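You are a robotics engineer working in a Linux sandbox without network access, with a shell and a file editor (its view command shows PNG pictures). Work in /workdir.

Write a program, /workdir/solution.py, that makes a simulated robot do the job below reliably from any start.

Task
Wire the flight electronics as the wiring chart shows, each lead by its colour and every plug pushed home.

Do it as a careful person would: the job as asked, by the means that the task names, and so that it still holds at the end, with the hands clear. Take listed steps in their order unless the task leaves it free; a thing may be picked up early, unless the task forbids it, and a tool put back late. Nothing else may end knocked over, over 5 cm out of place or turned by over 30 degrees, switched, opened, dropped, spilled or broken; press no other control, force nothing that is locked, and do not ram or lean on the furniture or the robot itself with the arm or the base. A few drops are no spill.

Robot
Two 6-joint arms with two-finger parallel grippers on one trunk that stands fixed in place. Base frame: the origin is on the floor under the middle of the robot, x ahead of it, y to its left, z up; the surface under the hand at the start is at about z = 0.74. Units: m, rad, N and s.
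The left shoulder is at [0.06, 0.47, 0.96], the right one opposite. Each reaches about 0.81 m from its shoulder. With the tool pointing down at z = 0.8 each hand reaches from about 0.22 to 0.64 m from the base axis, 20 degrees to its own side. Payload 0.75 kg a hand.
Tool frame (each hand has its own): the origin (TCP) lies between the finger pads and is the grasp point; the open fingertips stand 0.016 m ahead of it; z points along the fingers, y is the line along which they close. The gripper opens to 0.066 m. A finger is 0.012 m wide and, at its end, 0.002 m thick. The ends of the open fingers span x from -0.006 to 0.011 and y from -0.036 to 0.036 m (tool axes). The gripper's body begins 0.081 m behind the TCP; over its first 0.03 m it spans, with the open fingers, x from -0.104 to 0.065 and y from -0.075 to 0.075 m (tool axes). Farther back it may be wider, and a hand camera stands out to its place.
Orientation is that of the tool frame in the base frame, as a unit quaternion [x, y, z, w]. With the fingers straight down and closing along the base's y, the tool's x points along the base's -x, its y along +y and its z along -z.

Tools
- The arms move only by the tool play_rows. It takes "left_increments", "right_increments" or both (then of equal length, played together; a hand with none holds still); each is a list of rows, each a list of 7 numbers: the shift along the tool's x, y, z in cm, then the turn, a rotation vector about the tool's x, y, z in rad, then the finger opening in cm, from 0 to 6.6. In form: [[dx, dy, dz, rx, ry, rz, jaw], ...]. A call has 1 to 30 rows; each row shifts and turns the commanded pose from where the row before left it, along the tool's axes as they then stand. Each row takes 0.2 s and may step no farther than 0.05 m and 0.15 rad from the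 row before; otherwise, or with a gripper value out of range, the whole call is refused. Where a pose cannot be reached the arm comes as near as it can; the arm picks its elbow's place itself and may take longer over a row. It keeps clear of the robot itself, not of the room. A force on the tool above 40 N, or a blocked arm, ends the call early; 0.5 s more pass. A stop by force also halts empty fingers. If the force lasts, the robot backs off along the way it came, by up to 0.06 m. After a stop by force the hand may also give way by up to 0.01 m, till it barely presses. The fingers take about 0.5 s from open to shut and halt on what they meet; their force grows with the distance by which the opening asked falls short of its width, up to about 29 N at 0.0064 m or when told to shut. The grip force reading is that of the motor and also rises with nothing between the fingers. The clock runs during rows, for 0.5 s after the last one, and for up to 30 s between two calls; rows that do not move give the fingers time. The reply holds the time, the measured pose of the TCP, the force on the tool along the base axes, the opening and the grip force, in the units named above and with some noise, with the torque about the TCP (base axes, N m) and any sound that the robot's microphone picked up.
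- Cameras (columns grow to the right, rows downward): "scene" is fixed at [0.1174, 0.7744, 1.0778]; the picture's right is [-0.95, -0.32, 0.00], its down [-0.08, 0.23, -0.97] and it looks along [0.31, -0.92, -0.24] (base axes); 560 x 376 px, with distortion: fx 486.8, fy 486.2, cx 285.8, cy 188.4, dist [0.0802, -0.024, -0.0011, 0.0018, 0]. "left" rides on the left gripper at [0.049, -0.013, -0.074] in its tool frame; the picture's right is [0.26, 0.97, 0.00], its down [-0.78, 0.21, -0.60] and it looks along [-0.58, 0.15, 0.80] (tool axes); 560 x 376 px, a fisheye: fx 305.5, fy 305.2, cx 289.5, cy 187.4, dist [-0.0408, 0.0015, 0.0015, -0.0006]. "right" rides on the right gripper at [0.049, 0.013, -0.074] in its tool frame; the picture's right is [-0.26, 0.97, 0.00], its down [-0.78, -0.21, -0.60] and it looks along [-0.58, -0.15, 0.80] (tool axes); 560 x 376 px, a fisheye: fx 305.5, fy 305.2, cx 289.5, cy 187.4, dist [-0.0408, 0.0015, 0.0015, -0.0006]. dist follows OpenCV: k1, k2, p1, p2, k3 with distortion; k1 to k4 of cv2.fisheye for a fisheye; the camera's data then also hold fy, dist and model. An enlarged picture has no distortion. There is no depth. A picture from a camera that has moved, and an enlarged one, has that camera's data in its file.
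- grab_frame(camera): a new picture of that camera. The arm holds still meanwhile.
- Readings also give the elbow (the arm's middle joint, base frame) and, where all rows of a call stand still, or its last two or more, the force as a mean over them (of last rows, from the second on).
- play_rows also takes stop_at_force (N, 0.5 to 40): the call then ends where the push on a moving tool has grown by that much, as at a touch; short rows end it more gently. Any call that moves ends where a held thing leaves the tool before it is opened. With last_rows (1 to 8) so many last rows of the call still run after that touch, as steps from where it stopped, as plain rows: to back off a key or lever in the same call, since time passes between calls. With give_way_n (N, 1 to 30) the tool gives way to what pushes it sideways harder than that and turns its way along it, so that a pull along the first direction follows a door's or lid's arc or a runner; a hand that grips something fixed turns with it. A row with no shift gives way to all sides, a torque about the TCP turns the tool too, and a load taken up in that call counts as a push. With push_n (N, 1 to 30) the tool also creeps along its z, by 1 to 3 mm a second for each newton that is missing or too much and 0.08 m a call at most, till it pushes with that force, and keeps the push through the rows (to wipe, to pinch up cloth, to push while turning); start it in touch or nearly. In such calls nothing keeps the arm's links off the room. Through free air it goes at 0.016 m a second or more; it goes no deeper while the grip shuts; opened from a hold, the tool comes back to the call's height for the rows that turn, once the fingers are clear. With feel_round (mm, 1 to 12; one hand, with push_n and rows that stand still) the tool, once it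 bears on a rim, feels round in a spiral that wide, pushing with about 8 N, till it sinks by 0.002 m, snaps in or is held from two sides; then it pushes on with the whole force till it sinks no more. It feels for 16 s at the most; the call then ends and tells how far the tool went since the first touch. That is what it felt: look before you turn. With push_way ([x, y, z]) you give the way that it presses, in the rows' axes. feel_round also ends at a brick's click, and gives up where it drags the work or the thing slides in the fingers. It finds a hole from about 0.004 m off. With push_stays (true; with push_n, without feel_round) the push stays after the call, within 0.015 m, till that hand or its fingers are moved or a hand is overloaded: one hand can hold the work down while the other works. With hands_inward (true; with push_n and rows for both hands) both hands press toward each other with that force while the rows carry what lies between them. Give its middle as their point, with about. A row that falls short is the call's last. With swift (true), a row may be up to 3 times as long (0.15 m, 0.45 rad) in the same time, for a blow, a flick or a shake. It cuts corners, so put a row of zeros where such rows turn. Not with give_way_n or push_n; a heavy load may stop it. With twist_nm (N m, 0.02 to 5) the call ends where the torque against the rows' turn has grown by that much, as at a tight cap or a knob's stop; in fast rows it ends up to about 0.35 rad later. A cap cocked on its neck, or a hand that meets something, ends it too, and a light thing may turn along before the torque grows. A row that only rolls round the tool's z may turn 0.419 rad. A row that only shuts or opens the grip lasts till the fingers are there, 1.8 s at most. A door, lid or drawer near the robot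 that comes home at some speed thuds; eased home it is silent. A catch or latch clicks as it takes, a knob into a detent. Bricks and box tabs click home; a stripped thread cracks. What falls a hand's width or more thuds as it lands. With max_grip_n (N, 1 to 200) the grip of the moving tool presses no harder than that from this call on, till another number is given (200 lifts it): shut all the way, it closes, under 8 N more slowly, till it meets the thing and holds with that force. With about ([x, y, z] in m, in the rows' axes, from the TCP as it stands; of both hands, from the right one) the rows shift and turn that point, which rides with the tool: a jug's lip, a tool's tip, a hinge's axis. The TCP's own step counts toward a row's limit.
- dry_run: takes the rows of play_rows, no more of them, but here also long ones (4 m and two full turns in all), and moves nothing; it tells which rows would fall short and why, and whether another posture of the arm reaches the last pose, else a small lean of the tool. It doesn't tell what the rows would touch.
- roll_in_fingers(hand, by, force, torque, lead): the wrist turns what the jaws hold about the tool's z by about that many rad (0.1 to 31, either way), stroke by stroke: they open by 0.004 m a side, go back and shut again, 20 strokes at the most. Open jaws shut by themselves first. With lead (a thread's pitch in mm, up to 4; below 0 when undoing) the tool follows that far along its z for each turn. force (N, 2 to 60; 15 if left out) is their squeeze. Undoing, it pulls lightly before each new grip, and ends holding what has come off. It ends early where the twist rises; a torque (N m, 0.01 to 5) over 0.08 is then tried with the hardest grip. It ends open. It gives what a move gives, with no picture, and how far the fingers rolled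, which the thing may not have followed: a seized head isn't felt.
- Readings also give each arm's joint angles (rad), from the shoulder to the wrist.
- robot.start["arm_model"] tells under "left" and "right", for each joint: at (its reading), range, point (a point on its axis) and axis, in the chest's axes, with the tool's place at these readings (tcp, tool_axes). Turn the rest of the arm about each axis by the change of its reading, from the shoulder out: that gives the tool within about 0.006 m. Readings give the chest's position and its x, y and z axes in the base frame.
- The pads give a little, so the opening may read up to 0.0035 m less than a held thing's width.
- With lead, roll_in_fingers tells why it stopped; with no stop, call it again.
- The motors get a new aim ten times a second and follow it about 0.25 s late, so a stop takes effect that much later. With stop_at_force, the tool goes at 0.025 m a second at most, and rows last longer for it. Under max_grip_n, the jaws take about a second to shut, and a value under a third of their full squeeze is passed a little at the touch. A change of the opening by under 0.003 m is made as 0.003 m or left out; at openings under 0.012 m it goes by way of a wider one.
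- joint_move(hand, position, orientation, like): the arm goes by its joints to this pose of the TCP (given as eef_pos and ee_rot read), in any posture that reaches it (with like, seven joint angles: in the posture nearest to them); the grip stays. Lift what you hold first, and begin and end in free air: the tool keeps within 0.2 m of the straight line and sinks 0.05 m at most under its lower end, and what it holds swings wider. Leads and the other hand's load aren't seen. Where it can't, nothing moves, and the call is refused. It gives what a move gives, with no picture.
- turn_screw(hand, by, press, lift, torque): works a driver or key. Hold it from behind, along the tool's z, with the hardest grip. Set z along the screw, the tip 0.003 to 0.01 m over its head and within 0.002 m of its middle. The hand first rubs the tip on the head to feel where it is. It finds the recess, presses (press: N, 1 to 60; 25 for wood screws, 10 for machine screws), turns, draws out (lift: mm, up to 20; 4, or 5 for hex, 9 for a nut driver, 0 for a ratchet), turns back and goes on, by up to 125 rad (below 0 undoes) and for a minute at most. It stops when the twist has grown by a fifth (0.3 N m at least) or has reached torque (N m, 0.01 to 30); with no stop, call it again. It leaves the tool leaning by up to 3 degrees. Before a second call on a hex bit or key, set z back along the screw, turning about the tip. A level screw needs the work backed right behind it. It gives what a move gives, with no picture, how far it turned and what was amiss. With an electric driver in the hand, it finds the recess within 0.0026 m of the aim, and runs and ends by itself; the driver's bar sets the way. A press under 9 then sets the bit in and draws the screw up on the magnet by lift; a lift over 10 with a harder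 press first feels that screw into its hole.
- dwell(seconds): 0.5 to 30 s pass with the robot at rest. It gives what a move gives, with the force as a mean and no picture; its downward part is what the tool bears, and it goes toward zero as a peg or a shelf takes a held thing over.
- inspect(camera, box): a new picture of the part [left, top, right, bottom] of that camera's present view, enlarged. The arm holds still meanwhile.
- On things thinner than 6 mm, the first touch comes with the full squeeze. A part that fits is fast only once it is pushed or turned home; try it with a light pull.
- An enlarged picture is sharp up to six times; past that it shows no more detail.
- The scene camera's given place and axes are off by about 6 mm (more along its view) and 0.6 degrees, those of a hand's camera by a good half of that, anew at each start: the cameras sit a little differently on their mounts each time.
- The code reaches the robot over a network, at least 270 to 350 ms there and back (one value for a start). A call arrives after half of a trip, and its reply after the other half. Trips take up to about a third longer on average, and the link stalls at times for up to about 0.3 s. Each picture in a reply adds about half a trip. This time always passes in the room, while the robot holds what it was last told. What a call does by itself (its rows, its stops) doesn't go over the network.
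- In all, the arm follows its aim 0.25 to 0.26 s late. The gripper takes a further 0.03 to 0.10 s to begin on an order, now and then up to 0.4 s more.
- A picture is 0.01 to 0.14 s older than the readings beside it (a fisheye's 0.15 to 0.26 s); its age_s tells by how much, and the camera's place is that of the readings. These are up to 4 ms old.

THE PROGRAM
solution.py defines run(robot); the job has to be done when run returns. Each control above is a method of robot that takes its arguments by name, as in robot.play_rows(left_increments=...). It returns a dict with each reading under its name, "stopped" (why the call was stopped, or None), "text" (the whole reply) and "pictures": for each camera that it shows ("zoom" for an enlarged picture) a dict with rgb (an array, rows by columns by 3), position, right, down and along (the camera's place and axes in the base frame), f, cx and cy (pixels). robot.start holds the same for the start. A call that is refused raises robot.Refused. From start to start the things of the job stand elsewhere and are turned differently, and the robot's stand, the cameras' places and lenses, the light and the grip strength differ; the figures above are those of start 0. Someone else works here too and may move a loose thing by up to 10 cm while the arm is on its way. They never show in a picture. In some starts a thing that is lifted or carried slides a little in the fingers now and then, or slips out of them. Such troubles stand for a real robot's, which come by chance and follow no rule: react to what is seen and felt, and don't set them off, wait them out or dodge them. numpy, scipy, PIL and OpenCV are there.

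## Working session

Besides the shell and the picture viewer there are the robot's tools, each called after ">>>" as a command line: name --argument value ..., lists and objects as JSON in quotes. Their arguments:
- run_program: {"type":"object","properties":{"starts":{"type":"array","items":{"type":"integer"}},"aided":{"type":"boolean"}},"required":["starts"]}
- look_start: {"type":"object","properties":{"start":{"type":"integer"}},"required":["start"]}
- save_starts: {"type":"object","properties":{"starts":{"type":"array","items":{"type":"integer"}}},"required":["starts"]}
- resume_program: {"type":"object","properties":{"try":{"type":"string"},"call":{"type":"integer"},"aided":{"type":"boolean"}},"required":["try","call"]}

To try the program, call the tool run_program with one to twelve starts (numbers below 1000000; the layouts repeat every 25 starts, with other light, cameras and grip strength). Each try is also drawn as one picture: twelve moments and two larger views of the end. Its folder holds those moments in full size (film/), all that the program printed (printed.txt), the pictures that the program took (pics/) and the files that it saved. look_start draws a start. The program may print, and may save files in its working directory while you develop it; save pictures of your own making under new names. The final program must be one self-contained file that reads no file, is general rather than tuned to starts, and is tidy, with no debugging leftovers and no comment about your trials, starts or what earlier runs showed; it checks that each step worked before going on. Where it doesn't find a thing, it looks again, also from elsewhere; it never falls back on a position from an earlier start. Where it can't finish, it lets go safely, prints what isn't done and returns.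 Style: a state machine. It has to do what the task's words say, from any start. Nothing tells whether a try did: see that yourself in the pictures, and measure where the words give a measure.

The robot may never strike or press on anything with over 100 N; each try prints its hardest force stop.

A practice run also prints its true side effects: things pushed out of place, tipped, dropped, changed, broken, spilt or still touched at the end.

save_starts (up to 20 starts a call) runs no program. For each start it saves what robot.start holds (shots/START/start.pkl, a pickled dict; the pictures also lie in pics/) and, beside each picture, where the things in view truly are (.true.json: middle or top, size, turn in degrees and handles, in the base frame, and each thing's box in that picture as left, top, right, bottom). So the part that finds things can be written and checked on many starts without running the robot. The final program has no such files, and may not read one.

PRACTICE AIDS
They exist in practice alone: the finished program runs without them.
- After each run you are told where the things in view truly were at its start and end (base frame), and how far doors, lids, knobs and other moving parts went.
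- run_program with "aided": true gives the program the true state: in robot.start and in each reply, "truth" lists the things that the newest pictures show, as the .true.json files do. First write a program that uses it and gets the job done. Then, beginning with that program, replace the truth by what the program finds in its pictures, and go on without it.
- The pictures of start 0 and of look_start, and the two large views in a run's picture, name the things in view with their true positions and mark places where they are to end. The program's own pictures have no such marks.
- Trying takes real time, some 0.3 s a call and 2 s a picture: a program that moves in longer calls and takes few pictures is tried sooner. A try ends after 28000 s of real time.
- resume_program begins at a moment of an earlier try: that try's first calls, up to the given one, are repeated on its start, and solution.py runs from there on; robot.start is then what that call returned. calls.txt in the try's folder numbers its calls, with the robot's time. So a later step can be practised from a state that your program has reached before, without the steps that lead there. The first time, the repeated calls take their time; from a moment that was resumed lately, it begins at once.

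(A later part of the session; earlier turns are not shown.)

```bash
cd /workdir && cat src/g_plan.py src/d_plug.py
```

```text
# ---------------------------------------------------------------------------------------------
# Grasps: where and how to take a plug.
# ---------------------------------------------------------------------------------------------

CARRY_HEIGHT = 0.062   # of a carried plug
TRAVEL_HEIGHT = 0.10   # of the empty tool
STAGING_GAP = 0.045    # from here the mat is behind a held plug in the picture
MAT_CLEARANCE = 2.8 * MM  # of the open fingertips, which come forward as they shut
FINGER_ROOM = 4.5 * MM  # a finger's end needs this much free mat beside a plug
LEAST_SPARE = -1.5 * MM  # with less room than that, a plug is first drawn clear
BEST_STATION = 18 * MM
PLUGGING_STATIONS = np.array([15, 18, 21]) * MM
BOOT_STATION = 37 * MM
MOVING_STATIONS = np.array([9, 12, 15, 18, 21, 24, 37, 50, 62]) * MM
PLUGGING_PITCHES = np.arange(15, 46, 5) * DEG
MOVING_PITCHES = np.array([15, 5, 25, 35, -10, 45]) * DEG
TIPPING_ROLLS = np.array([-25, 38]) * DEG  # of the tool as it takes a plug that lies on its edge, and as it lets go
ALL_CLEAR = {BEST_STATION: (0.03, 0.03)}


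def middle_of(plug):
    return apply(plug, np.array([-0.015, 0, 0]))


def distance(plug, other):
    return np.linalg.norm((middle_of(plug) - middle_of(other))[:2])


def at_socket(port, depth=None, up=0.0):
    """The plug's pose with its nose this deep in the socket (home if not given)."""
    nose = SHAPES[port.kind].nose
    return pose(port.place + [0 if depth is None else depth - nose, 0, up])


def way_in(port):
    """The poses through which a carried plug comes to its socket."""
    return [at_socket(port, -STAGING_GAP, up=CARRY_HEIGHT - SOCKET_HEIGHT),
            at_socket(port, -STAGING_GAP, up=0.004), at_socket(port)]


def raised(place, height):
    """The tool drawn back along its fingers till it stands that much higher."""
    return shifted(place, height / place[2, 2] * place[:3, 2])


def strikes(place, opening, ports):
    """Whether the gripper would touch the mat, the units, the chart, the wall or the plugs in these ports."""
    if any(z < (0.05 if x > -0.06 else 0.008) for x, _, z in apply(place, GRIPPER_BODY)):
        return True
    fingers = [finger_corners(opening, side) for side in (-1, 1)]
    fingers += [(corners[4:] + corners[:-4]) / 2 for corners in fingers]
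    x, y, z = apply(place, np.vstack([GRIPPER_BODY] + fingers)).T
    if np.any((x > -0.002) & (z < UNIT_HEIGHT + 0.018) | (x > 0.045 + 0.17 * z) | (y < MAT_ENDS[0])):
        return True
    for port in ports:
        shape = SHAPES[port.kind]
        x, y, z = apply(inverse(place), port.place - np.outer(np.arange(0, 0.052, 0.004), EX)).T
        front, back, _, outer = (np.interp(-z, -FINGER[:, 0], column) for column in FINGER.T[1:])
        radius = np.where(np.arange(len(x)) * 0.004 < shape.length, shape.width / 2, 0.004) + 0.001
        if np.any((z < FINGERTIP[2] + radius) & (x > front - 0.005) & (x < back + 0.005)
                  & (np.abs(y) < opening / 2 + outer + radius)):
            return True
    return False


def clutter(picture, colour, points):
    """How much the picture shows other leads, and the lead of that colour, at a grid of points."""
    pixels = picture.project(apply(inverse(picture.camera), points))
    rgb, seen = sample(picture.rgb, pixels), picture.shows_freely(pixels) & (points[..., 0] < -0.006)
    others = np.max([likeness(rgb, other, picture.mat) for other in LEADS if other != colour], axis=0)
    return others * seen, likeness(rgb, colour, picture.mat) * seen


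def free_room(picture, shape, plug):
    """For each station along a lying plug, how far it is free to the right and left of its axis, and above.

    The room above counts as less than the plug's half width where a cord lies on it.
    """
    def solid(mask):
        return cv2.morphologyEx(mask.astype(np.uint8), cv2.MORPH_OPEN, np.ones((4, 4), np.uint8))

    cell = 0.5 * MM
    along, aside = np.meshgrid(np.arange(-0.08, 0.01, cell), np.arange(-0.03, 0.0301, cell), indexing="ij")
    top, half = (0.35 * np.where(along > -shape.length, size, 6 * MM) for size in (shape.height, shape.width))
    others, own = clutter(picture, shape.colour, apply(plug, np.stack([along, aside, top], axis=-1)))
    is_plug = (along < -2 * MM) & (along > shape.back) & (np.abs(aside) < half)
    count, patches = cv2.connectedComponents(solid(others - own > 0.6))
    across = [k for k in range(1, count) if min((patches[part] == k).sum() for part in (is_plug, ~is_plug)) > 40]
    crossed = along[np.isin(patches, across) & is_plug]
    hide_plug(picture, shape, inverse(picture.camera) @ plug, 0.7 * MM)
    points = apply(plug, np.stack([along, aside, 0 * along + CORD_RADIUS - shape.height / 2], axis=-1))
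    others, own = clutter(picture, shape.colour, points)
    taken = solid(np.maximum(others, own * ((along > shape.back) | (np.abs(aside) > 0.012))) > 0.55) > 0
    rooms = {}
    for station in MOVING_STATIONS:
        blocked = aside[taken & (np.abs(along + station) < 0.009)]
        above = shape.width_at(station) / 2 - cell if np.any(np.abs(crossed + station) < 0.009) else 0.03
        rooms[station] = np.array([-blocked[blocked <= 0].max(initial=-0.03),
                                   blocked[blocked >= 0].min(initial=0.03), above])
    return rooms


def is_covered(shape, rooms, up_to=BOOT_STATION):
    """Whether a cord seems to lie across the plug, between its nose and this station."""
    return any(min(room) < shape.width / 2 for station, room in rooms.items() if station <= up_to)


def is_way_free(picture, shape, plug, spot, station):
    """Whether fingers that hold the plug there meet no other lead on the straight way to the spot."""
    fingers = np.array([[-station, side * (shape.width / 2 + MM), 0] for side in (-1, 0, 1)])
    points = np.linspace(apply(plug, fingers), apply(spot, fingers), 2 + int(distance(plug, spot) / (1.5 * MM)))
    points[..., 2] = 2 * CORD_RADIUS
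    return (clutter(picture, shape.colour, points)[0] > 0.55).sum() < 3


def squared(plug):
    """The plug's pose without any roll."""
    level = unit(np.cross(EZ, plug[:3, 0]))
    return pose(plug[:3, 3], np.c_[plug[:3, 0], level, np.cross(plug[:3, 0], level)])


class Grasp:
    """A way to take a plug: with which hand and lean, how far behind its shoulder, and how far apart the fingers."""

    def __init__(self, hand, shape, pitch, roll, station, room, is_on_mat=True):
        self.hand, self.shape, self.pitch, self.roll, self.station = hand, shape, pitch, roll, station
        self.width = shape.width_at(station)
        self.spare = np.min(room) - self.width / 2 - FINGER_ROOM
        right, left = np.clip((np.array(room[:2]) - self.width / 2 - 2.5 * MM) / 2, 2 * MM, (4.5 if roll else 7) * MM)
        self.opening, self.aside = self.width + right + left, (left - right) / 2
        clearance = MAT_CLEARANCE if station < shape.length else MAT_CLEARANCE / 2
        clearance += (self.opening / 2 + MM) * np.sin(abs(roll))
        self.reach = (shape.height / 2 - clearance) / np.cos(roll) if is_on_mat else 8 * MM

    def place(self, plug, is_shut=False):
        """The tool's place at the plug, its fingertips by `reach` beyond the plug's axis.

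        The tool leans along with a plug whose nose clearly points up or down.
        """
        dip = np.clip(-np.arcsin(plug[2, 0]), -25 * DEG, 25 * DEG)
        axes = tool_axes(heading(plug[:3, 0]), self.pitch - dip + np.clip(dip, -5 * DEG, 5 * DEG))
        axes = turn(self.roll * plug[:3, 0]) @ axes
        beyond = (self.reach - (FINGERTIP[0] - PAD_MIDDLE) * np.sin(abs(self.pitch))) / np.cos(self.pitch)
        pad = np.array([PAD_MIDDLE, 0, FINGERTIP[2] - beyond])
        return pose(apply(plug, -self.station * EX) + (not is_shut) * self.aside * axes[:, 1] - axes @ pad, axes)

    def held(self, plug):
        """The plug's pose in the tool frame once the fingers have centred and squared it."""
        return inverse(self.place(plug, is_shut=True)) @ squared(plug)


def way_through(*places):
    return [places[0]] + [place for first, last in zip(places, places[1:]) for place in line(first, last, 0.07, 0.3)]


def lifted(plug):
    """Where a plug goes from the mat: up and a little back, clear of the plugs that are in."""
    place = plug[:3, 3] - 0.015 * plug[:3, 0]
    return pose([min(place[0], -0.05), place[1], CARRY_HEIGHT], plug[:3, :3])


def choose_grasp(hands, shape, plug, goals, rooms, pitches, ports, roll=0.0, is_on_mat=True):
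    """The easiest grasp with which a hand can take the plug and carry it through the goal poses, or None."""
    best, least = None, np.inf
    for hand, pitch in itertools.product(hands, pitches):
        grasps = [Grasp(hand, shape, pitch, roll, station, room, is_on_mat) for station, room in rooms.items()]
        grasps = [grasp for grasp in grasps if not strikes(grasp.place(plug), grasp.opening, ports)]
        if not grasps:
            continue
        grasp = max(grasps, key=lambda way: min(way.spare, 0.004) - 0.2 * abs(way.station - BEST_STATION))
        tool = inverse(grasp.held(plug))
        lever = abs(apply(hand.bench, goals[-1][:3, 3])[1] - hand.pivots[0, 1])
        cost = abs(pitch - 17 * DEG) / (10 * DEG) + 5 * lever - min(grasp.spare, 0) / MM
        if cost < least and not strikes(goals[-1] @ tool, grasp.width, ports if roll else []):
            over = pose(lifted(plug)[:3, 3])
            ease = hand.ease(way_through(*(goal @ tool for goal in [over, plug, lifted(plug)] + goals)))
            if ease > 0 and cost + 2 * (1 - ease) < least:
                best, least = grasp, cost + 2 * (1 - ease)
    return best


def viewing_place(hand, point, ports):
    """A place from which the hand's camera sees a point of the mat between the open fingers, or None."""
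    facing = heading(apply(hand.bench, point) - hand.pivots[0])
    for yaw, pitch in [(yaw, pitch) for yaw in (0, facing / 2) for pitch in np.array([3, 12, 22, 32]) * DEG]:
        axes = tool_axes(yaw, pitch)
        eye = hand.true_mount[:3, 3]
        ray = axes @ unit(FINGERTIP * [0.5, 0, 1] - eye)
        place = pose(point + ray * 0.185 / ray[2] - axes @ eye, axes)
        if hand.ease([place]) > 0.3 and not strikes(place, OPEN, ports):
            return place
    return None


# ---------------------------------------------------------------------------------------------
# Plugs. Plug frame: origin in the middle of the shoulder, x along the nose, z up as it lies.
# ---------------------------------------------------------------------------------------------

CORD_RADIUS = 2.0 * MM


# Each kind of plug, in mm: the length, width and height of its body, its nose, and the rounding of its edges.
PLUGS = {"jack": (28.4, 11.2, 11.2, 12, 0.5), "barrel": (28.2, 12.2, 12.2, 8, 0.6), "flat": (28.4, 17.3, 10.2, 8, 1.4),
         "square": (28.5, 17.3, 13.2, 11, 1.5), "video": (28.2, 19.4, 10.5, 8, 1.4)}

# Each lead: its kind of plug, and its hue, the leeway in that, and its least saturation against the mat.
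LEADS = {"green": ("jack", -135, 32, 0.35), "blue": ("flat", 130, 35, 0.22),
         "red": ("barrel", -9, 19, 0.45), "orange": ("barrel", -45, 18, 0.45),
         "yellow": ("square", -80, 18, 0.45), "white": ("video", None, None, None)}


class Shape:
    """A lead's plug as it lies: a round or flat body with a boot behind it and a nose in front."""

    def __init__(self, colour, is_on_edge=False):
        self.colour, self.kind, self.is_on_edge = colour, LEADS[colour][0], is_on_edge
        self.length, self.width, self.height, self.nose, rounding = np.array(PLUGS[self.kind]) * MM
        mouth_width, mouth_height, self.is_round = MOUTHS[self.kind]
        if is_on_edge:
            self.width, self.height, mouth_width, mouth_height = self.height, self.width, mouth_height, mouth_width
        self.back = -(self.length + 12 * MM)
        self.tip = np.array([[x, y * mouth_width * MM / 2, z * mouth_height * MM / 2]
                             for x in (0, self.nose) for y in (-1, 1) for z in (-1, 1)])
        self.body = self.rounded_body(rounding)
        self.boot = np.vstack([self.ring(-self.length, 4.05 * MM), self.ring(self.back, 2.6 * MM)])
        self.cord = np.vstack([self.ring(self.back, 1.15 * CORD_RADIUS),
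                               self.ring(self.back - 8 * MM, 1.5 * CORD_RADIUS)])

    def width_at(self, station):
        """The width so far behind the shoulder."""
        return self.width if station < self.length else 7 * MM if station < -self.back else 2 * CORD_RADIUS

    @staticmethod
    def ring(x, radius):
        angles = np.arange(32) * np.pi / 16
        return np.c_[np.full(32, x), radius * np.cos(angles), radius * np.sin(angles)]

    def rounded_body(self, rounding):
        arc = np.linspace(0, np.pi / 2, 4)
        if self.is_round:
            return np.vstack([self.ring(-self.length / 2 + end * (self.length / 2 - rounding * (1 - np.sin(a))),
                                        self.width / 2 - rounding * (1 - np.cos(a)))
                              for end in (-1, 1) for a in arc])
        octant = np.array([[np.cos(a) * np.cos(b), np.cos(a) * np.sin(b), np.sin(a)] for a in arc for b in arc])
        core = np.array([self.length, self.width, self.height]) / 2 - rounding
        signs = np.array([[a, b, c] for a in (-1, 1) for b in (-1, 1) for c in (-1, 1)])
        return (signs[:, None] * (core + rounding * octant)).reshape(-1, 3) - [self.length / 2, 0, 0]


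SHAPES = {shape.kind: shape for shape in map(Shape, LEADS)}


def ramp(values, middle, width):
    return np.clip((values - middle) / width + 0.5, 0, 1)


def chroma_of(rgb):
    logs = np.log(rgb + 8)
    return np.stack([logs[..., 0] - logs[..., 1], logs[..., 2] - logs[..., 1]], axis=-1), logs.mean(axis=-1)


def mat_tint(picture):
    """The mat's chroma where it is not overexposed, in a plain picture from above whose upper middle it fills."""
    width, height = picture.size
    rough = np.median(chroma_of(picture.rgb[:height // 4, width // 4:3 * width // 4].reshape(-1, 3))[0], axis=0)
    rgb = cv2.blur(picture.rgb, (5, 5))[::3, ::3].reshape(-1, 3)
    chroma, level = chroma_of(rgb)
    alike = (np.abs(chroma - rough - [0, 0.04]) < [0.06, 0.1]).all(axis=1) & (level > 4.6) & (rgb.max(axis=1) < 242)
    return np.median(chroma[alike], axis=0) if alike.sum() > 200 else rough


def mat_colour(picture, tint):
    """The mat's chroma and its brightness in this picture."""
    chroma, level = chroma_of(cv2.blur(picture.rgb, (5, 5))[:picture.size[1] // 2:4, ::4].reshape(-1, 3))
    alike = (np.linalg.norm(chroma - tint, axis=1) < 0.08) & (level > 4.0)
    return tint, np.percentile(level[alike], 70) if alike.sum() > 50 else 4.9


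def likeness(rgb, colour, mat):
    """How much these pixels look like a lead of that colour, from 0 to 1."""
    chroma, level = chroma_of(rgb)
    chroma = chroma - mat[0]
    _, hue, leeway, least = LEADS[colour]
    saturation = np.linalg.norm(chroma, axis=-1)
    if hue is None:
        paler = np.where(rgb[..., 2] < 248, 1.5 * (chroma[..., 0] - chroma[..., 1]), 3.3 * chroma[..., 0])
        return ramp(paler + 0.7 * np.maximum(level - mat[1], -0.12), 0.26, 0.25) * ramp(-saturation, -0.36, 0.12)
    off_hue = np.abs(wrapped(np.arctan2(chroma[..., 1], chroma[..., 0]) - hue * DEG)) / DEG
    return ramp(saturation, least, 0.8 * least) * ramp(-off_hue, -leeway, 10)


def plug_template(shape, yaw, cell):
    """Weights round a lying plug's middle: positive on its body, boot and cord, negative beside them."""
    steps = np.arange(-round(0.046 / cell), round(0.046 / cell) + 1) * cell
    x, y = np.meshgrid(steps, steps, indexing="ij")
    along = x * np.cos(yaw) + y * np.sin(yaw) - shape.length / 2
    aside = np.abs(y * np.cos(yaw) - x * np.sin(yaw))
    half = shape.width / 2
    body = (along < 0) & (along > -shape.length)
    tail = (along <= -shape.length) & (along > shape.back - 0.012)
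    zones = [(0.45, body & (aside < half) & (aside > 0.003)), (0.35, body & (aside <= 0.003)),
             (0.2, tail & (aside < 0.0025)),
             (-0.5, (along < 0) & (along > shape.back) & (aside > half + 0.004) & (aside < half + 0.008)),
             (-0.25, tail & (along < -shape.length - 0.004) & (aside > 0.006) & (aside < 0.011)),
             (-0.3, (along > 0.005) & (along < 0.025) & (aside < half))]
    return sum(weight * zone / zone.sum() for weight, zone in zones).astype(np.float32)


def spot_plugs(picture, shape, middle, span, yaws=np.arange(36) * 10 * DEG, least=0.42):
    """Such plugs that lie on the mat within `span` of a place, as (score, pose), best first."""
    cell = 1.2 * MM
    count = round((span + 0.046) / cell)
    steps = np.arange(-count, count + 1) * cell
    x, y = np.meshgrid(middle[0] + steps[middle[0] + steps < 0.035], middle[1] + steps, indexing="ij")
    pixels = picture.project(apply(inverse(picture.camera), np.stack([x, y, 0 * x + shape.height / 2], axis=-1)))
    on_mat = x + (x - picture.camera[0, 3]) * shape.height / 2 / picture.camera[2, 3] < -0.003
    on_mat &= (y > MAT_ENDS[0]) & (y < MAT_ENDS[1])
    alike = likeness(sample(picture.rgb, pixels), shape.colour, picture.mat) * on_mat * picture.shows_freely(pixels)
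    templates = [plug_template(shape, yaw, cell) for yaw in yaws]
    border, found = len(templates[0]) // 2, []
    while len(found) < 2 and min(alike.shape) > 2 * border and alike.sum() * cell ** 2 > 1e-4:
        scores = np.array([cv2.matchTemplate(alike.astype(np.float32), template, cv2.TM_CCORR)
                           for template in templates])
        if scores.max() < least:
            break
        k, row, column = highest(scores)
        centre = [x[row + border, 0], y[0, column + border], shape.height / 2]
        plug = pose(centre, turn(yaws[k] * EZ)) @ pose(shape.length / 2 * EX)
        found.append((float(scores.max()), plug))
        along, aside, _ = np.moveaxis(apply(inverse(plug), np.stack([x, y, 0 * x], axis=-1)), -1, 0)
        alike[(along < 0.008) & (along > shape.back) & (np.abs(aside) < shape.width / 2 + 0.003)] = 0
    return found


def silhouette(picture, shape, plug, count=150):
    """Points of the outline of a plug's body and boot, its pose given in the camera's frame.

    Each point lies between two corners of the model. Returns their numbers, its share of the way
    between them and the outward normals in the picture.
    """
    corners = np.vstack([shape.body, shape.boot, shape.cord])
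    pixels = picture.project(apply(plug, corners))
    starts = np.cumsum([0, len(shape.body), len(shape.boot), len(shape.cord)])
    hulls = [first + cv2.convexHull(pixels[first:last].astype(np.float32), returnPoints=False)[:, 0]
             for first, last in zip(starts, starts[1:])]
    lengths = [np.linalg.norm(pixels[np.roll(hull, -1)] - pixels[hull], axis=1) for hull in hulls]
    spacing = max((lengths[0].sum() + lengths[1].sum()) / count, 1.5)
    found = []
    for part in (0, 1):
        hull, ends = hulls[part], np.cumsum(lengths[part])
        marks = np.arange(spacing / 2, ends[-1], spacing)
        side = np.searchsorted(ends, marks)
        first, second = hull[side], np.roll(hull, -1)[side]
        share = 1 - (ends[side] - marks) / lengths[part][side]
        run = pixels[second] - pixels[first]
        places = pixels[first] + share[:, None] * run
        normals = unit(run[:, ::-1] * [1, -1])
        normals *= np.sign(((places - pixels[hull].mean(axis=0)) * normals).sum(axis=1))[:, None]
        others = [pixels[other].astype(np.float32) for k, other in enumerate(hulls) if k != part]
        free = [all(cv2.pointPolygonTest(other, tuple(map(float, place)), True) < -0.4 * spacing for other in others)
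                for place in places]
        found.append((first[free], second[free], share[free], normals[free]))
    return [np.concatenate(column) for column in zip(*found)]


def on_model(shape, first, second, share):
    corners = np.vstack([shape.body, shape.boot])
    return corners[first] + share[:, None] * (corners[second] - corners[first])


def colour_edges(picture, colour, middle, normals, reach, is_close=False):
    """Along each normal, where that colour ends; and whether it clearly does.

    Once the guess is close, a change of shade counts too where the background has the same colour.
    """
    stride = max(reach / 6, 0.6)
    lines = middle[:, None] + (stride * np.arange(-11, 12))[:, None] * normals[:, None]
    rgb = sample(picture.rgb, lines)
    alike = likeness(rgb, colour, picture.mat)
    sums = np.cumsum(np.c_[np.zeros(len(rgb)), alike], axis=1)
    at = np.arange(5, 18)
    steps = ((sums[:, at - 1] - sums[:, at - 5]) - (sums[:, at + 6] - sums[:, at + 2])) / 4
    change = np.linalg.norm(np.sqrt(rgb[:, at + 1] + 6) - np.sqrt(rgb[:, at - 1] + 6), axis=-1)
    steps[is_close & (alike.min(axis=1) > 0.5) & (change.max(axis=1) > 0.35 + 2 * np.median(change, axis=1))] = 1
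    clear = steps.max(axis=1, keepdims=True)
    best = np.argmax(change * (steps > 0.7 * clear) * (0.5 + steps), axis=1)
    near = np.abs(np.arange(13) - best[:, None]) <= 1
    place, height = crest(np.where(near, change, 0))
    found = picture.shows(lines).all(axis=1) & (clear[:, 0] > 0.4) & (height > 0)
    return middle + ((place - 6) * stride)[:, None] * normals, found


def fit_plug(picture, shape, camera, prior, covariance, reach, rank=0):
    """Fits a plug's pose to its outline, from a guess good to about `reach`. Both poses are in one frame.

    Returns the pose and the share of the outline in sight that matches.
    """
    colour, view, plug = shape.colour, inverse(camera), prior
    for reach in np.geomspace(reach, 0.45 * MM, 2 + int(2.2 * np.log(reach / (0.45 * MM)))):
        first, second, share, normals = silhouette(picture, shape, view @ plug)
        points = on_model(shape, first, second, share)
        gain = picture.focal[0] / np.linalg.norm(apply(view @ plug, points).mean(axis=0))
        middle = picture.project(apply(view @ plug, points))
        in_sight = picture.shows_freely(middle[None], 8, rank)[0]
        edges, found = colour_edges(picture, colour, middle, normals, reach * gain, reach < MM)
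        by_nose = (points[:, 0] > -MM) & (np.abs(points[:, 1]) < shape.tip[:, 1].max())
        found &= in_sight & ~(by_nose & (reach > 1.5 * MM) & (colour == "white"))
        if found.sum() < 12:
            return prior, 0.0
        sigma = 1.5 * np.hypot(0.5, 0.1 * MM * gain)

        def residuals(frame):
            offsets = picture.project(apply(view @ frame, points[found])) - edges[found]
            return (offsets * normals[found]).sum(axis=1) / sigma

        plug = fit_pose(residuals, plug, prior, covariance, max(1.5, 0.6 * reach * gain / sigma), 2)[0]
    return plug, float((np.abs(residuals(plug)) < 1.35).sum() / max(in_sight.sum(), 0.6 * len(points)))


def hide_plug(picture, shape, plug, margin):
    """Marks a plug, its pose given in the camera's frame, as covering what is behind it."""
    for part in (shape.tip, shape.body, shape.boot, shape.cord):
        picture.hide(apply(plug, part), margin)


def hide_other_leads(picture, colour, margin):
    """Marks whatever has another lead's colour, and so many pixels round it, as covered."""
    others = np.max([likeness(picture.rgb, other, picture.mat) for other in LEADS if other != colour], axis=0)
    solid = cv2.morphologyEx((others > 0.85).astype(np.uint8), cv2.MORPH_OPEN, np.ones((margin, margin), np.uint8))
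    picture.hidden = np.maximum(picture.hidden, cv2.dilate(solid, np.ones((2 * margin + 1,) * 2, np.uint8)))


def fit_lying(picture, shape, plug, doubt, reach):
    """Fits a plug that lies level on the mat, or is tilted by a cord; `doubt` is the covariance of the guess."""
    level = pose(plug[:3, 3], turn(heading(plug[:3, 0]) * EZ))
    fitted, match = fit_plug(picture, shape, picture.camera, level, doubt, reach)
    if match < 0.85:
        rolls = [0] if shape.is_round else [0, -20 * DEG, 20 * DEG]
        guesses = [level @ pose(-back * EX, turn(dip * EY) @ turn(roll * EX))
                   for back, dip in ((0, 0), (5 * MM, 0), (2 * MM, 22 * DEG)) for roll in rolls]
        fits = [fit_plug(picture, shape, picture.camera, guess, doubt + spread(2 * MM, 6 * DEG), reach)
                for guess in guesses]
        tilted = max(fits, key=lambda fit: fit[1] * (fit[0][2, 2] > np.cos(45 * DEG)))
        if tilted[1] > match + 0.08 and tilted[0][2, 2] > np.cos(45 * DEG):
            return tilted
    return fitted, match


def fit_either_way(picture, shape, plug, doubt, reach):
    """Fits a plug on the mat that may be flat or on its edge. Returns its pose, the match and its shape as it lies."""
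    fitted, match = fit_lying(picture, shape, plug, doubt, reach)
    if match < 0.8 and not shape.is_round:
        other = Shape(shape.colour, not shape.is_on_edge)
        turned = fit_lying(picture, other, shifted(plug, (other.height - shape.height) / 2 * EZ), doubt, reach)
        if turned[1] > max(match + 0.15, 0.6):
            return *turned, other
    return fitted, match, shape
```

```bash
cd /workdir && cat src/a_geom.py | sed -n 1,175p; sed -n 1,60p src/c_bench.py
```

```text
import itertools

import cv2
import numpy as np
from scipy.spatial.transform import Rotation

MM = 0.001
DEG = np.pi / 180
EX, EY, EZ = np.eye(3)


# ---------------------------------------------------------------------------------------------
# Geometry. A pose is a 4 x 4 matrix; a step is (shift, turn) in the outer frame's axes.
# ---------------------------------------------------------------------------------------------

def turn(vector):
    return cv2.Rodrigues(np.asarray(vector, float).reshape(3))[0]


def turn_of(matrix):
    return Rotation.from_matrix(matrix).as_rotvec()


def pose(place=(0, 0, 0), axes=None):
    out = np.eye(4)
    out[:3, 3] = place
    if axes is not None:
        out[:3, :3] = axes
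    return out


def inverse(frame):
    return pose(-frame[:3, :3].T @ frame[:3, 3], frame[:3, :3].T)


def apply(frame, points):
    return points @ frame[:3, :3].T + frame[:3, 3]


def stepped(frame, step):
    return pose(frame[:3, 3] + step[:3], turn(step[3:6]) @ frame[:3, :3])


def shifted(frame, shift):
    return pose(frame[:3, 3] + shift, frame[:3, :3])


def step_between(first, second):
    return np.r_[second[:3, 3] - first[:3, 3], turn_of(second[:3, :3] @ first[:3, :3].T)]


def square(matrix):
    return Rotation.from_matrix(np.array(matrix, float)).as_matrix()


def unit(vectors):
    return vectors / (np.linalg.norm(vectors, axis=-1, keepdims=True) + 1e-12)


def heading(direction):
    return np.arctan2(direction[1], direction[0])


def wrapped(angle):
    return (angle + np.pi) % (2 * np.pi) - np.pi


def spread(shift, angle):
    """Covariance of a pose that is good to about this shift and this angle."""
    return np.diag(np.r_[np.broadcast_to(shift, 3), np.broadcast_to(angle, 3)] ** 2)


def sample(image, pixels):
    """Image values at an array of (column, row) places."""
    shape = pixels.shape[:-1]
    grid = pixels.astype(np.float32).reshape(-1, shape[-1], 2)
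    return cv2.remap(image, grid, None, cv2.INTER_LINEAR).reshape(shape + image.shape[2:])


def crest(values):
    """Place (between samples) and height of the highest value in each row."""
    rows = np.arange(len(values))
    at = 1 + np.argmax(values[:, 1:-1], axis=1)
    before, top, after = values[rows, at - 1], values[rows, at], values[rows, at + 1]
    bend = np.minimum(before + after - 2 * top, -1e-9)
    is_crest = (top >= before) & (top >= after)
    return at + np.clip((before - after) / (2 * bend), -1, 1), np.where(is_crest, top, 0)


def edge_matches(grey, seen, cells, normals, size):
    """How well edges at these (row, column) cells, with normals toward the light, fit at each shift."""
    slopes = np.dstack(np.gradient(cv2.GaussianBlur(grey, (0, 0), 1.0))) * seen[..., None]
    slopes /= np.sqrt((slopes ** 2).sum(axis=2, keepdims=True) + 0.12 ** 2)
    model = np.zeros((*size, 2), np.float32)
    np.add.at(model, tuple(np.round(cells).astype(int).T), normals / np.linalg.norm(normals, axis=1).sum())
    return cv2.matchTemplate(slopes.astype(np.float32), model, cv2.TM_CCORR)


def highest(scores):
    return np.array(np.unravel_index(np.argmax(scores), scores.shape))


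class Picture:
    """A hand camera's picture, plain or enlarged.

    `read` is the camera's pose as the arm reads it; `camera` is its best known pose at the bench, and `doubt`
    the covariance of that.
    """

    def __init__(self, data):
        self.rgb = np.asarray(data["rgb"], np.float32)
        self.grey = np.sqrt(self.rgb.mean(axis=2) + 6)
        self.size = np.array(self.grey.shape[::-1])
        self.focal = np.array([data["f"], data.get("fy", data["f"])], float)
        self.centre = np.array([data["cx"], data["cy"]], float)
        self.fisheye = np.array(data["dist"], float) if data.get("model") == "fisheye" else None
        axes = np.array([data["right"], data["down"], data["along"]], float).T
        self.read = pose(data["position"], square(axes))
        self.hidden = np.zeros(self.grey.shape, np.uint8)
        self.camera = self.doubt = self.mat = None

    def project(self, points):
        """Pixels of points given in the camera's frame."""
        if self.fisheye is None:
            flat = points[..., :2] / np.maximum(points[..., 2:], 1e-4)
        else:
            radius = np.hypot(points[..., 0], points[..., 1]) + 1e-12
            angle = np.arctan2(radius, points[..., 2])
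            bent = angle * np.polyval(np.r_[self.fisheye[::-1], 1], np.minimum(angle, 1.4) ** 2)
            flat = points[..., :2] * (bent / radius)[..., None]
        return flat * self.focal + self.centre

    def rays(self, pixels):
        """Unit directions, in the camera's frame, of these pixels."""
        flat = (np.asarray(pixels, float) - self.centre) / self.focal
        if self.fisheye is None:
            return unit(np.concatenate([flat, np.ones(flat.shape[:-1] + (1,))], axis=-1))
        bent = np.linalg.norm(flat, axis=-1, keepdims=True) + 1e-12
        angle = bent
        for _ in range(6):
            angle = bent / np.polyval(np.r_[self.fisheye[::-1], 1], angle ** 2)
        return np.concatenate([flat / bent * np.sin(angle), np.cos(angle)], axis=-1)

    def shows(self, pixels, margin=2):
        inside = np.all((pixels > margin) & (pixels < self.size - 1 - margin), axis=-1)
        if self.fisheye is not None:
            inside &= np.linalg.norm((pixels - self.centre) / self.focal, axis=-1) < 0.98
        return inside

    def hide(self, points, margin=0.0, rank=1):
        """Marks the hull of these points (camera frame) as covered; nearer covers have a higher rank."""
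        hull = cv2.convexHull(np.round(self.project(points)).astype(np.int32))
        width = int(2 * margin * self.focal[0] / np.linalg.norm(points.mean(axis=0))) + 1
        cover = cv2.polylines(cv2.fillConvexPoly(np.zeros_like(self.hidden), hull, rank), [hull], True, rank, width)
        self.hidden = np.maximum(self.hidden, cover)

    def shows_freely(self, pixels, margin=2, rank=0):
        return self.shows(pixels, margin) & (sample(self.hidden, pixels) <= rank)


def fit_pose(residuals, start, prior, covariance, scale, rounds=3):
    """Robust least squares for a pose. Returns it, its covariance and the residuals' weights."""
    frame, information = start, np.linalg.inv(covariance)
    for _ in range(rounds):
        now = residuals(frame)
        slopes = np.stack([(residuals(stepped(frame, s)) - now) / 1e-6 for s in np.eye(6) * 1e-6], 1)
        weights = 1 / (1 + (now / scale) ** 2) ** 2
        normal = slopes.T @ (slopes * weights[:, None]) + information
        pull = slopes.T @ (weights * now) + information @ step_between(prior, frame)
        frame = stepped(frame, -np.linalg.solve(normal, pull))
    return frame, np.linalg.inv(normal), weights


# ---------------------------------------------------------------------------------------------
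# The row of units. Bench frame: x into the units' fronts, y to the left, z up from the mat.
# ---------------------------------------------------------------------------------------------

SOCKET_HEIGHT = 32 * MM
LABEL_HEIGHT = 51 * MM
SOCKET_PROUD = 0.5 * MM
UNIT_HEIGHT = 60 * MM
MAT_ENDS = (-0.615, 0.39)  # a wall stands at the right one

# Mouth of each kind of socket: width and height in mm, and whether it is round.
MOUTHS = {"jack": (4.4, 4.4, True), "barrel": (6.5, 6.5, True), "flat": (13.4, 5.6, False),
          "square": (13.1, 9.1, False), "video": (15.2, 5.6, False)}

# Each unit: the colour of its case, and whether its print is lighter than the case.
UNITS = {"RANGE FINDER": ((200, 200, 195), False), "POSITIONING UNIT": ((190, 135, 25), False),
         "FLIGHT COMPUTER": ((40, 44, 55), True), "POWER MODULE": ((150, 35, 40), True),
         "VIDEO RADIO": ((65, 100, 85), True), "SURVEY CAMERA": ((115, 118, 130), True)}


def outlines(word):
    """The closed outlines of a word in m, each with the ink on its left."""
    return [np.array([point.split(",") for point in part.split()], float) * 0.1 * MM
            for part in WORDS[word].split("|")]


def along_outline(corners, spacing, closed=True):
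    """Points along an outline, clear of sharp corners, and the normals to its left."""
    sides = np.diff(np.vstack([corners, corners[:1]]) if closed else corners, axis=0)
    points, normals = [], []
    for corner, side in zip(corners, sides):
        length = np.linalg.norm(side)
        count = max(1, int(length / spacing))
        for share in (np.arange(count) + 0.5) / count:
            points.append(corner + share * side)
            normals.append(np.array([-side[1], side[0]]) / length)
    return np.array(points), np.array(normals)


class Port:
    """A labelled socket. Its edges are points on the front, with normals toward the light side."""

    def __init__(self, owner, word, kind, y):
        self.owner, self.word, self.kind = owner, word, kind
        self.name = f"{owner} {word}"
        self.place = np.array([0, y * MM, SOCKET_HEIGHT])
        width, height, is_round = MOUTHS[kind]
        if is_round:
            angles = np.arange(20) * np.pi / 10
            mouth = np.c_[np.cos(angles), np.sin(angles)]
        else:
            mouth = np.array([[-1, -1], [1, -1], [1, 1], [-1, 1]])
        rim, inward = along_outline(mouth * [width, height] * MM / 2, 0.7 * MM)
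        letters = [along_outline(part, 0.9 * MM) for part in outlines(word)]
        ink = np.vstack([part[0] for part in letters])
        toward_ink = np.vstack([part[1] for part in letters])
        flat = np.vstack([rim + [0, SOCKET_HEIGHT], ink + [0, LABEL_HEIGHT]])
        normals = np.vstack([-inward, toward_ink if UNITS[owner][1] else -toward_ink])
        self.points = np.c_[np.zeros(len(flat)), y * MM - flat[:, 0], flat[:, 1]]
        self.normals = np.c_[np.zeros(len(flat)), -normals[:, 0], normals[:, 1]]
```

```bash
cd /workdir && cat src/e_arm.py src/f_hand.py; cat dev.py; cat build.sh; cat ed.py
```

```text
# ---------------------------------------------------------------------------------------------
# The arms.
# ---------------------------------------------------------------------------------------------

JOINTS = [0, 1, 3, 4, 5, 6]
STIFFNESS = np.array([65, 250, 280, 70, 140, 12])  # N m per rad
PLAY = np.array([3, 28, 17, 5, 5, 5]) * 0.001      # rad of command that friction swallows on a reversal
SAG = np.array([0, 7, 0, 5, -3, -3]) * 0.001       # reading less command, in the middle of that play
LEAST_BEND = 0.13                                  # rad, of the elbow
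SETTLING_ROWS = 3
OPEN = 0.066


def tool_axes(yaw, pitch):
    """Fingers down, leaning forward by the pitch, closing across the heading."""
    return turn(yaw * EZ) @ turn(-pitch * EY) @ np.diag([-1.0, 1.0, -1.0])


def line(first, last, stride, swing=0.1):
    """Poses at even steps from the first (left out) to the last."""
    step = step_between(first, last)
    count = int(max(1, np.ceil(np.linalg.norm(step[:3]) / stride), np.ceil(np.linalg.norm(step[3:]) / swing)))
    return [stepped(first, step * (k + 1) / count) for k in range(count)]


class Halted(Exception):
    """A move ended early: on force, at the end of the arm's reach or because the held plug left the fingers."""


class Arm:
    """One arm. Its joints have play, so it keeps apart what it told and what it reads."""

    def __init__(self, robot, side):
        self.robot, self.side = robot, side
        start = robot.start
        model = start["arm_model"][side]
        chest = pose(start["chest position"], square(np.transpose(start["chest axes"])))
        self.zero = np.array(model["at"])[JOINTS]
        self.limits = np.array(model["range"])[JOINTS]
        self.limits[2, 0] = LEAST_BEND
        self.pivots = apply(chest, np.array(model["point"])[JOINTS])
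        self.axes = unit(np.array(model["axis"])[JOINTS] @ chest[:3, :3].T)
        self.zero_tool = chest @ pose(model["tcp"], square(np.transpose(model["tool_axes"])))
        self.sounds = []
        self.read(start)
        self.aim, self.aim_joints, self.sag = self.tool, self.joints, SAG.copy()
        self.jaw = OPEN

    def forward(self, joints):
        """The tool's pose at these joint angles, and its slopes."""
        frame, axes, pivots = np.eye(4), [], []
        for angle, axis, pivot in zip(joints - self.zero, self.axes, self.pivots):
            axes.append(frame[:3, :3] @ axis)
            pivots.append(apply(frame, pivot))
            swing = turn(angle * axis)
            frame = frame @ pose(pivot - swing @ pivot, swing)
        tool = frame @ self.zero_tool
        return tool, np.vstack([np.cross(axes, tool[:3, 3] - pivots).T, np.transpose(axes)])

    def solve(self, target, joints):
        """The joint angles near these that come closest to a pose, and the distance left."""
        weights, (low, high) = np.array([1, 1, 1, 0.2, 0.2, 0.2]), self.limits.T
        for _ in range(60):
            tool, slopes = self.forward(joints)
            miss = step_between(tool, target) * weights
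            slopes = slopes * weights[:, None]
            pull = slopes.T @ miss
            slopes[:, (joints <= low) & (pull < 0) | (joints >= high) & (pull > 0)] = 0
            change = np.linalg.solve(slopes.T @ slopes + (1e-6 + 0.1 * np.linalg.norm(miss)) * np.eye(6), slopes.T @ miss)
            if np.abs(change).max() < 1e-5:
                break
            joints = np.clip(joints + change * min(1, 0.3 / np.abs(change).max()), low, high)
        return joints, np.linalg.norm(miss)

    def read(self, reply):
        side = self.side
        self.tool = pose(reply[side + "_eef_pos"], Rotation.from_quat(reply[side + "_ee_rot"]).as_matrix())
        self.joints = self.solve(self.tool, np.array(reply[side + "_joint angles"])[JOINTS])[0]
        self.force = np.array(reply[side + "_contact_force"], float)
        self.width = reply[side + "_gripper_width"]
        self.sounds += [sound for sound in ("snap", "click", "pop") if sound in str(reply.get("heard"))]

    def play(self, aims):
        """Sends the commanded pose through these poses."""
        rows = []
        for before, aim in zip([self.aim] + aims, aims):
            step = inverse(before) @ aim
            row = np.r_[100 * step[:3, 3], turn_of(step[:3, :3])]
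            rows.append([*(row * (np.abs(row).max() > 1e-7)).tolist(), 100 * min(self.jaw, OPEN)])
        offsets = self.joints - self.aim_joints
        reply = self.robot.play_rows(**{self.side + "_increments": rows})
        self.read(reply)
        if reply["stopped"]:
            self.aim, self.aim_joints, self.sag = self.tool, self.joints, SAG.copy()
            raise Halted(reply["stopped"])
        if "out of reach" in reply["text"]:
            self.aim_joints = self.joints - offsets
            self.aim = self.forward(self.aim_joints)[0]
            raise Halted("out of reach")
        self.aim, self.aim_joints = aims[-1], self.solve(aims[-1], self.joints)[0]

    def follow(self, path):
        """Moves the tool, as it is read, through these poses, taking up the joints' play."""
        joints, offsets, aims = self.joints, self.joints - self.aim_joints, []
        marks, sense = joints, np.zeros(6)
        for target in path:
            joints = self.solve(target, joints)[0]
            moved = np.abs(joints - marks) > 0.0006
            sense = np.where(moved, np.sign(joints - marks), sense)
            marks = np.where(moved, joints, marks)
            offsets = np.where(sense == 0, offsets, self.sag - sense * PLAY / 2)
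            aim = self.forward(joints - offsets)[0]
            aims += line(aims[-1] if aims else self.aim, aim, 0.048, 0.14)
        before, aims = self.joints, aims + aims[-1:] * SETTLING_ROWS
        for first in range(0, len(aims), 30):
            self.play(aims[first:first + 30])
        offsets = self.joints - self.aim_joints
        shown = np.where((self.joints - before) * sense > 0.002, offsets + sense * PLAY / 2,
                         np.clip(self.sag, offsets - PLAY / 2, offsets + PLAY / 2))
        self.sag = self.sag + 0.6 * (shown - self.sag)

    def go(self, *targets, stride=0.03):
        path = []
        for target in targets:
            path += line(path[-1] if path else self.tool, target, stride)
        self.follow(path)

    def grip(self, opening):
        self.jaw = opening
        self.play([self.aim] * 2)


# ---------------------------------------------------------------------------------------------
# The hands: fingers and camera, and where they truly are at the bench.
# ---------------------------------------------------------------------------------------------

FINGERTIP = np.array([7.5, 0, 16]) * MM  # the corner of the fingers' ends that is nearest the camera
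PAD_MIDDLE = 2.5 * MM
PAD_GIVE = 1.5 * MM                      # by this much a held plug reads narrower than it is

# Sections through a finger in the tool frame: z, least and greatest x, least and greatest y beyond the opening.
FINGER = np.array([[16, -2.5, 7.5, 0, 2], [-10, -7, 15, 2.6, 12], [-35, -11, 21, 5, 28], [-81, -19, 30, 10, 42]]) * MM
GRIPPER_BODY = np.array([[x, y, z] for x in (-104, -20, 65) for y in (-75, 0, 75) for z in (-81, -111)]) * MM

LONGEST_WIND_UP = 0.066                  # by which the command may lead the tool round the waist

# How far the readings may be off, and over how long a way such an error lasts: first each joint's angle and the
# bench's place, then what is left over in the camera's pose.
ERROR_SIZES = np.r_[np.array([0.7, 0.5, 0.7, 3.5, 1.8, 2.5]) * DEG, [4 * MM] * 3, [2 * MM] * 3, [0.6 * DEG] * 3]
ERROR_SPANS = np.repeat([150.0, 0.1], [9, 6])


def finger_corners(opening, side, sections=FINGER):
    return np.array([[x, side * (opening / 2 + out), z] for z, front, back, inner, outer in sections
                     for x in (front, back) for out in (inner, outer)])


def mount_by_fingertips(picture, mount, opening):
    """Moves the camera's place on the gripper to where the fingertips show it. Returns it and the match."""
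    cell, margin = 0.2 * MM, 65
    outline = np.array([[-14.5, 2.6], [-9.7, 0], [0, 0], [0, 1.2], [-1.8, 7]]) * MM
    points, inward = along_outline(outline, 0.3 * MM, closed=False)
    low, size = outline.min(axis=0), np.ceil(np.ptp(outline, axis=0) / cell).astype(int) + 1
    x, y = np.meshgrid(*[first + np.arange(-margin, count + margin) * cell for first, count in zip(low, size)],
                       indexing="ij")
    normal, pull, match = np.zeros((3, 3)), np.zeros(3), 1.0
    for side in (-1, 1):
        tip = FINGERTIP + side * (opening - 0.9 * MM) / 2 * EY
        pixels = picture.project(apply(inverse(mount), tip + np.stack([x, side * y, 0 * x], axis=-1)))
        scores = edge_matches(sample(picture.grey, pixels), picture.shows(pixels), (points - low) / cell, -inward, size)
        ray = unit(tip + np.r_[(highest(scores) - margin) * cell * [1, side], 0] - mount[:3, 3])
        across = np.eye(3) - np.outer(ray, ray)
        normal, pull, match = normal + across, pull + across @ tip, min(match, scores.max())
    return pose(np.linalg.solve(normal, pull), mount[:3, :3]), match


class Hand(Arm):
    """An arm that tracks, by the labels in its pictures, how far its readings are off.

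    A `place` is a true pose of the tool in the bench frame.
    """

    def __init__(self, robot, side):
        super().__init__(robot, side)
        self.read(robot.dwell(seconds=1.0))
        self.lens = Picture(robot.grab_frame(camera=side)["pictures"][side])
        self.mount = self.true_mount = inverse(self.tool) @ self.lens.read
        self.mounts, self.tint = [], mat_tint(self.lens)
        self.calibrate(self.lens)
        self.set_bench(None)
        self.is_parked = False

    def calibrate(self, picture):
        mount = self.mount
        for _ in range(2):
            mount, match = mount_by_fingertips(picture, mount, self.width)
        if match > 0.75:
            self.mounts.append(mount[:3, 3])
            self.true_mount = pose(np.median(self.mounts, axis=0), mount[:3, :3])

    def set_bench(self, bench):
        self.bench, self.last_seen_from = bench, self.tool
        self.errors, self.covariance = np.zeros(len(ERROR_SIZES)), np.diag(ERROR_SIZES ** 2)

    def leftover(self):
        return self.errors[9:] + np.r_[self.errors[6:9], 0, 0, 0]

    def camera(self):
        twist = inverse(self.forward(self.joints)[0]) @ self.forward(self.joints + self.errors[:6])[0]
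        return stepped(inverse(self.bench) @ self.tool @ twist @ self.true_mount, self.leftover())

    def place(self):
        return self.camera() @ inverse(self.true_mount)

    def in_base(self, place):
        return self.bench @ stepped(place @ self.true_mount, -self.leftover()) @ inverse(self.true_mount)

    def reading_at(self, place):
        joints = self.solve(self.in_base(place), self.home_joints(place))[0]
        return self.in_base(place) @ inverse(self.forward(joints)[0]) @ self.forward(joints - self.errors[:6])[0]

    def move(self, *places, stride):
        self.is_parked = False
        self.go(*map(self.reading_at, places), stride=stride)

    def shift(self, *steps):
        """Shifts the command, without any turn, by each (vector in the bench's axes, rows)."""
        aims = [self.aim]
        for vector, rows in steps:
            step = np.r_[self.bench[:3, :3] @ vector / rows, 0, 0, 0]
            for _ in range(rows):
                aims.append(stepped(aims[-1], step))
        self.play(aims[1:] + aims[-1:] * SETTLING_ROWS)

    def press(self, rest, force, point):
        """Commands beyond the pose `rest` so that the soft joints push this point of the tool toward the units.

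        The waist is softest. Where it would have to wind up too far, the socket bears a side load.
        """
        tool, slopes = self.forward(self.joints)
        slopes = slopes[:3] + np.cross(slopes[3:].T, tool[:3, :3] @ point).T
        ahead, aside = self.bench[:3, :2].T @ slopes
        most = LONGEST_WIND_UP * STIFFNESS[0] / np.linalg.norm(slopes[:, 0])
        side_load = (np.clip(force * ahead[0], -most, most) - force * ahead[0]) / aside[0]
        joints = self.solve(rest, self.aim_joints)[0] + (force * ahead + side_load * aside) / STIFFNESS
        self.play(line(self.aim, self.forward(joints)[0], 0.01))

    def relax(self):
        self.play(line(self.aim, self.forward(self.joints - self.sag)[0], 0.04, 0.12))

    def photograph(self, points=None):
        """A plain picture, or an enlarged one that holds these points of the tool frame."""
        if points is None:
            picture = Picture(self.robot.grab_frame(camera=self.side)["pictures"][self.side])
        else:
            pixels = self.lens.project(apply(inverse(self.true_mount), np.asarray(points)))
            half = np.clip(np.ptp(pixels, axis=0).max() / 2 + 8, 60, 140)
            middle = np.clip((pixels.min(axis=0) + pixels.max(axis=0)) / 2, half, self.lens.size - half)
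            box = np.round(np.r_[middle - half, middle + half]).astype(int).tolist()
            picture = Picture(self.robot.inspect(camera=self.side, box=box)["pictures"]["zoom"])
        self.read_from(picture)
        picture.mat = mat_colour(picture, self.tint)
        for side in (-1, 1):
            for upper in (1, 2, 3):
                corners = finger_corners(self.width, side, FINGER[upper - 1:upper + 1])
                picture.hide(apply(inverse(self.true_mount), corners), rank=1 + int(side * self.mount[1, 3] > 0))
        return picture

    def read_from(self, picture):
        self.tool = picture.read @ inverse(self.mount)
        self.joints = self.solve(self.tool, self.joints)[0]

    def grow_doubt(self):
        """Allows for the way gone. Returns the covariance of the camera's pose and its slopes by the errors."""
        travel = step_between(self.last_seen_from, self.tool)
        kept = np.exp(-(np.linalg.norm(travel[:3]) + 0.3 * np.linalg.norm(travel[3:]) + 0.002) / ERROR_SPANS)
        self.errors, self.last_seen_from = kept * self.errors, self.tool
        self.covariance = np.outer(kept, kept) * self.covariance + np.diag((1 - kept ** 2) * ERROR_SIZES ** 2)
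        tool, slopes = self.forward(self.joints + self.errors[:6])
        slopes[:3] += np.cross(slopes[3:].T, tool[:3, :3] @ self.true_mount[:3, 3]).T
        slopes = np.hstack([np.kron(np.eye(2), self.bench[:3, :3].T) @ slopes, np.eye(6, 3), np.eye(6)])
        return slopes @ self.covariance @ slopes.T, slopes

    def orient(self, picture):
        """Corrects the hand's place by the labels in its newest picture. Returns their fix."""
        doubt, guess = self.grow_doubt()[0], self.camera()
        variances = np.diag(doubt)
        reach = 4 * np.sqrt(variances[:3].max() + variances[3:].max() * (guess[0, 3] ** 2 + guess[2, 3] ** 2))
        fix = locate(picture, guess, doubt, np.clip(reach, 0.004, 0.03))
        if fix.is_sound:
            self.adopt(fix)
        note("fix", self.side[0], "%.1f" % (1000 * reach), step_between(guess, self.camera()), "%.2f %.2f" % (fix.support, fix.quality), self.errors[:6] / DEG)
        picture.camera, picture.doubt = self.camera(), fix.covariance if fix.is_sound else doubt
        return fix

    def adopt(self, fix):
        """Shares out among the errors what lies between the camera's supposed pose and this fix."""
        doubt, slopes = self.grow_doubt()
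        gain = self.covariance @ slopes.T @ np.linalg.inv(doubt)
        for _ in range(4):
            self.errors = self.errors + gain @ step_between(self.camera(), fix.camera)
        self.covariance = self.covariance - gain @ (doubt - fix.covariance - spread(0.1 * MM, 0.03 * DEG)) @ gain.T

    def ease(self, places):
        """How well the arm goes through these places in turn: 1 with room to spare, 0 or less if it cannot."""
        angles, ease = self.solve(self.in_base(places[0]), self.home_joints(places[0]))[0], 1.0
        for place in places:
            angles, miss = self.solve(self.in_base(place), angles)
            joints = angles - self.errors[:6]
            room = np.minimum(joints - self.limits[:, 0], self.limits[:, 1] - joints)
            ease = min(ease, 1 - miss / (0.3 * MM), (joints[2] - 0.3) / 0.25, (joints[4] - 0.12) / 0.2,
                       (room[1] - 0.035) / 0.2, (room[[0, 3, 4, 5]].min() - 0.12) / 0.2)
            if ease < -0.3:
                break
        return ease

    def home_joints(self, place):
        """A posture with the elbow up and the wrist bent down, facing this place."""
        facing = heading(apply(self.bench, place[:3, 3]) - self.pivots[0])
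        waist = self.zero[0] + wrapped(facing - heading(self.zero_tool[:3, 3] - self.pivots[0])) * self.axes[0, 2]
        return np.array([waist, 0.4, 1.3, 0, 1.2, self.zero[5] + waist - self.zero[0]])



# ======== development wrapper ========
import pickle, time, io, glob, traceback
np.set_printoptions(suppress=True,precision=1,linewidth=250)
LOG=[]; TRACE=io.StringIO(); REPLAY=None; REC=None; LIMIT=900
def fmt(x):
    if isinstance(x,np.ndarray):
        if x.shape==(4,4): x=np.r_[x[:3,3]*1000,turn_of(x[:3,:3])/DEG]
        elif x.shape==(6,) and np.abs(x[:3]).max()<0.3 and np.abs(x).max()<1: x=x*[1e3,1e3,1e3,57.3,57.3,57.3]
        return '['+' '.join('%.1f'%v for v in x.ravel())+']'
    return str(x)
def note(*a): print(REC.n if REC else 0,*map(fmt,a),file=TRACE)
class Rec:
    def __init__(s,r):
        s.r=r; s.n=0; s.Refused=r.Refused; s.start=r.start; s.old=[]
        if REPLAY:
            s.start,L=pickle.load(open(glob.glob('/workdir/runs/%s/log.pkl'%REPLAY[0])[0],'rb')); s.old=L[:REPLAY[1]]
        s.last=s.start
    def __getattr__(s,name):
        def f(**k):
            if s.n>=LIMIT: raise RuntimeError('call limit')
            if s.n<len(s.old):
                n0,k0,o,_=s.old[s.n]; assert n0==name,(s.n,n0,name)
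                for key in k:
                    if key.endswith('increments') and (np.shape(k[key])!=np.shape(k0.get(key)) or not np.allclose(k[key],k0[key],atol=2e-3)): note('REPLAY DIFFERS')
                k=k0
            else: o=getattr(s.r,name)(**k)
            s.n+=1
            if 'clock' in o:
                s.last=o
                extra=[l for l in o['text'].split('\n') if 'out of reach' in l or not l.startswith(('left','right','chest','clock','stops so'))]
                if extra or o['stopped']: note('  TEXT t=%.0f'%o['clock'],o['stopped'] or '',' / '.join(extra)[:260])
            LOG.append((name,k,o,s.last))
            return o
        return f
    def save(s): pickle.dump((s.start,LOG),open('log.pkl','wb')); open('trace.txt','w').write(TRACE.getvalue())
final_run=run
def run(robot):
    global REC
    REC=Rec(robot)
    try: final_run(REC)
    except Exception: print(traceback.format_exc()[-120:]); note(traceback.format_exc())
    finally: REC.save()
PRESET=None; ONLY=None; TINTS=None
def preset():
    init=Job.__init__
    def patched(s,robot):
        init(s,robot); s.is_reviewed=True
        for name in PRESET: port=PORTS[name]; s.lead_at[port].filled.append(port)
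        for side in TINTS or (): s.hands[side].tint=np.array(TINTS[side])
        for lead in s.leads:
            if ONLY and lead.colour not in ONLY: lead.tries=99
    Job.__init__=patched
#!/bin/bash
# build.sh -> lib.py + solution.py with dev wrapper;  build.sh final -> clean solution.py
cd /workdir
cat src/a_*.py src/[c-y]_*.py > tmp/body.py
cat src/[a-y]_*.py > lib.py; echo -e "\ndef note(*a): pass" >> lib.py
if [ "$1" == final ]; then cat src/[a-y]_*.py | grep -v '^ *note(' > solution.py
else cat src/[a-y]_*.py dev.py > solution.py; fi
python3 -m py_compile solution.py && rm -rf __pycache__
def sub(fn,a,b):
    fn='/workdir/src/'+[f for f in __import__('os').listdir('/workdir/src') if f.startswith(fn)][0]
    s=open(fn).read(); assert s.count(a)==1,(fn,a[:60],s.count(a)); open(fn,'w').write(s.replace(a,b))
def between(fn,a,b,new):
    fn='/workdir/src/'+[f for f in __import__('os').listdir('/workdir/src') if f.startswith(fn)][0]
    s=open(fn).read(); assert s.count(a)==1,(a,s.count(a)); i=s.index(a); j=s.index(b,i+1) if b else len(s); open(fn,'w').write(s[:i]+new+s[j:])
```

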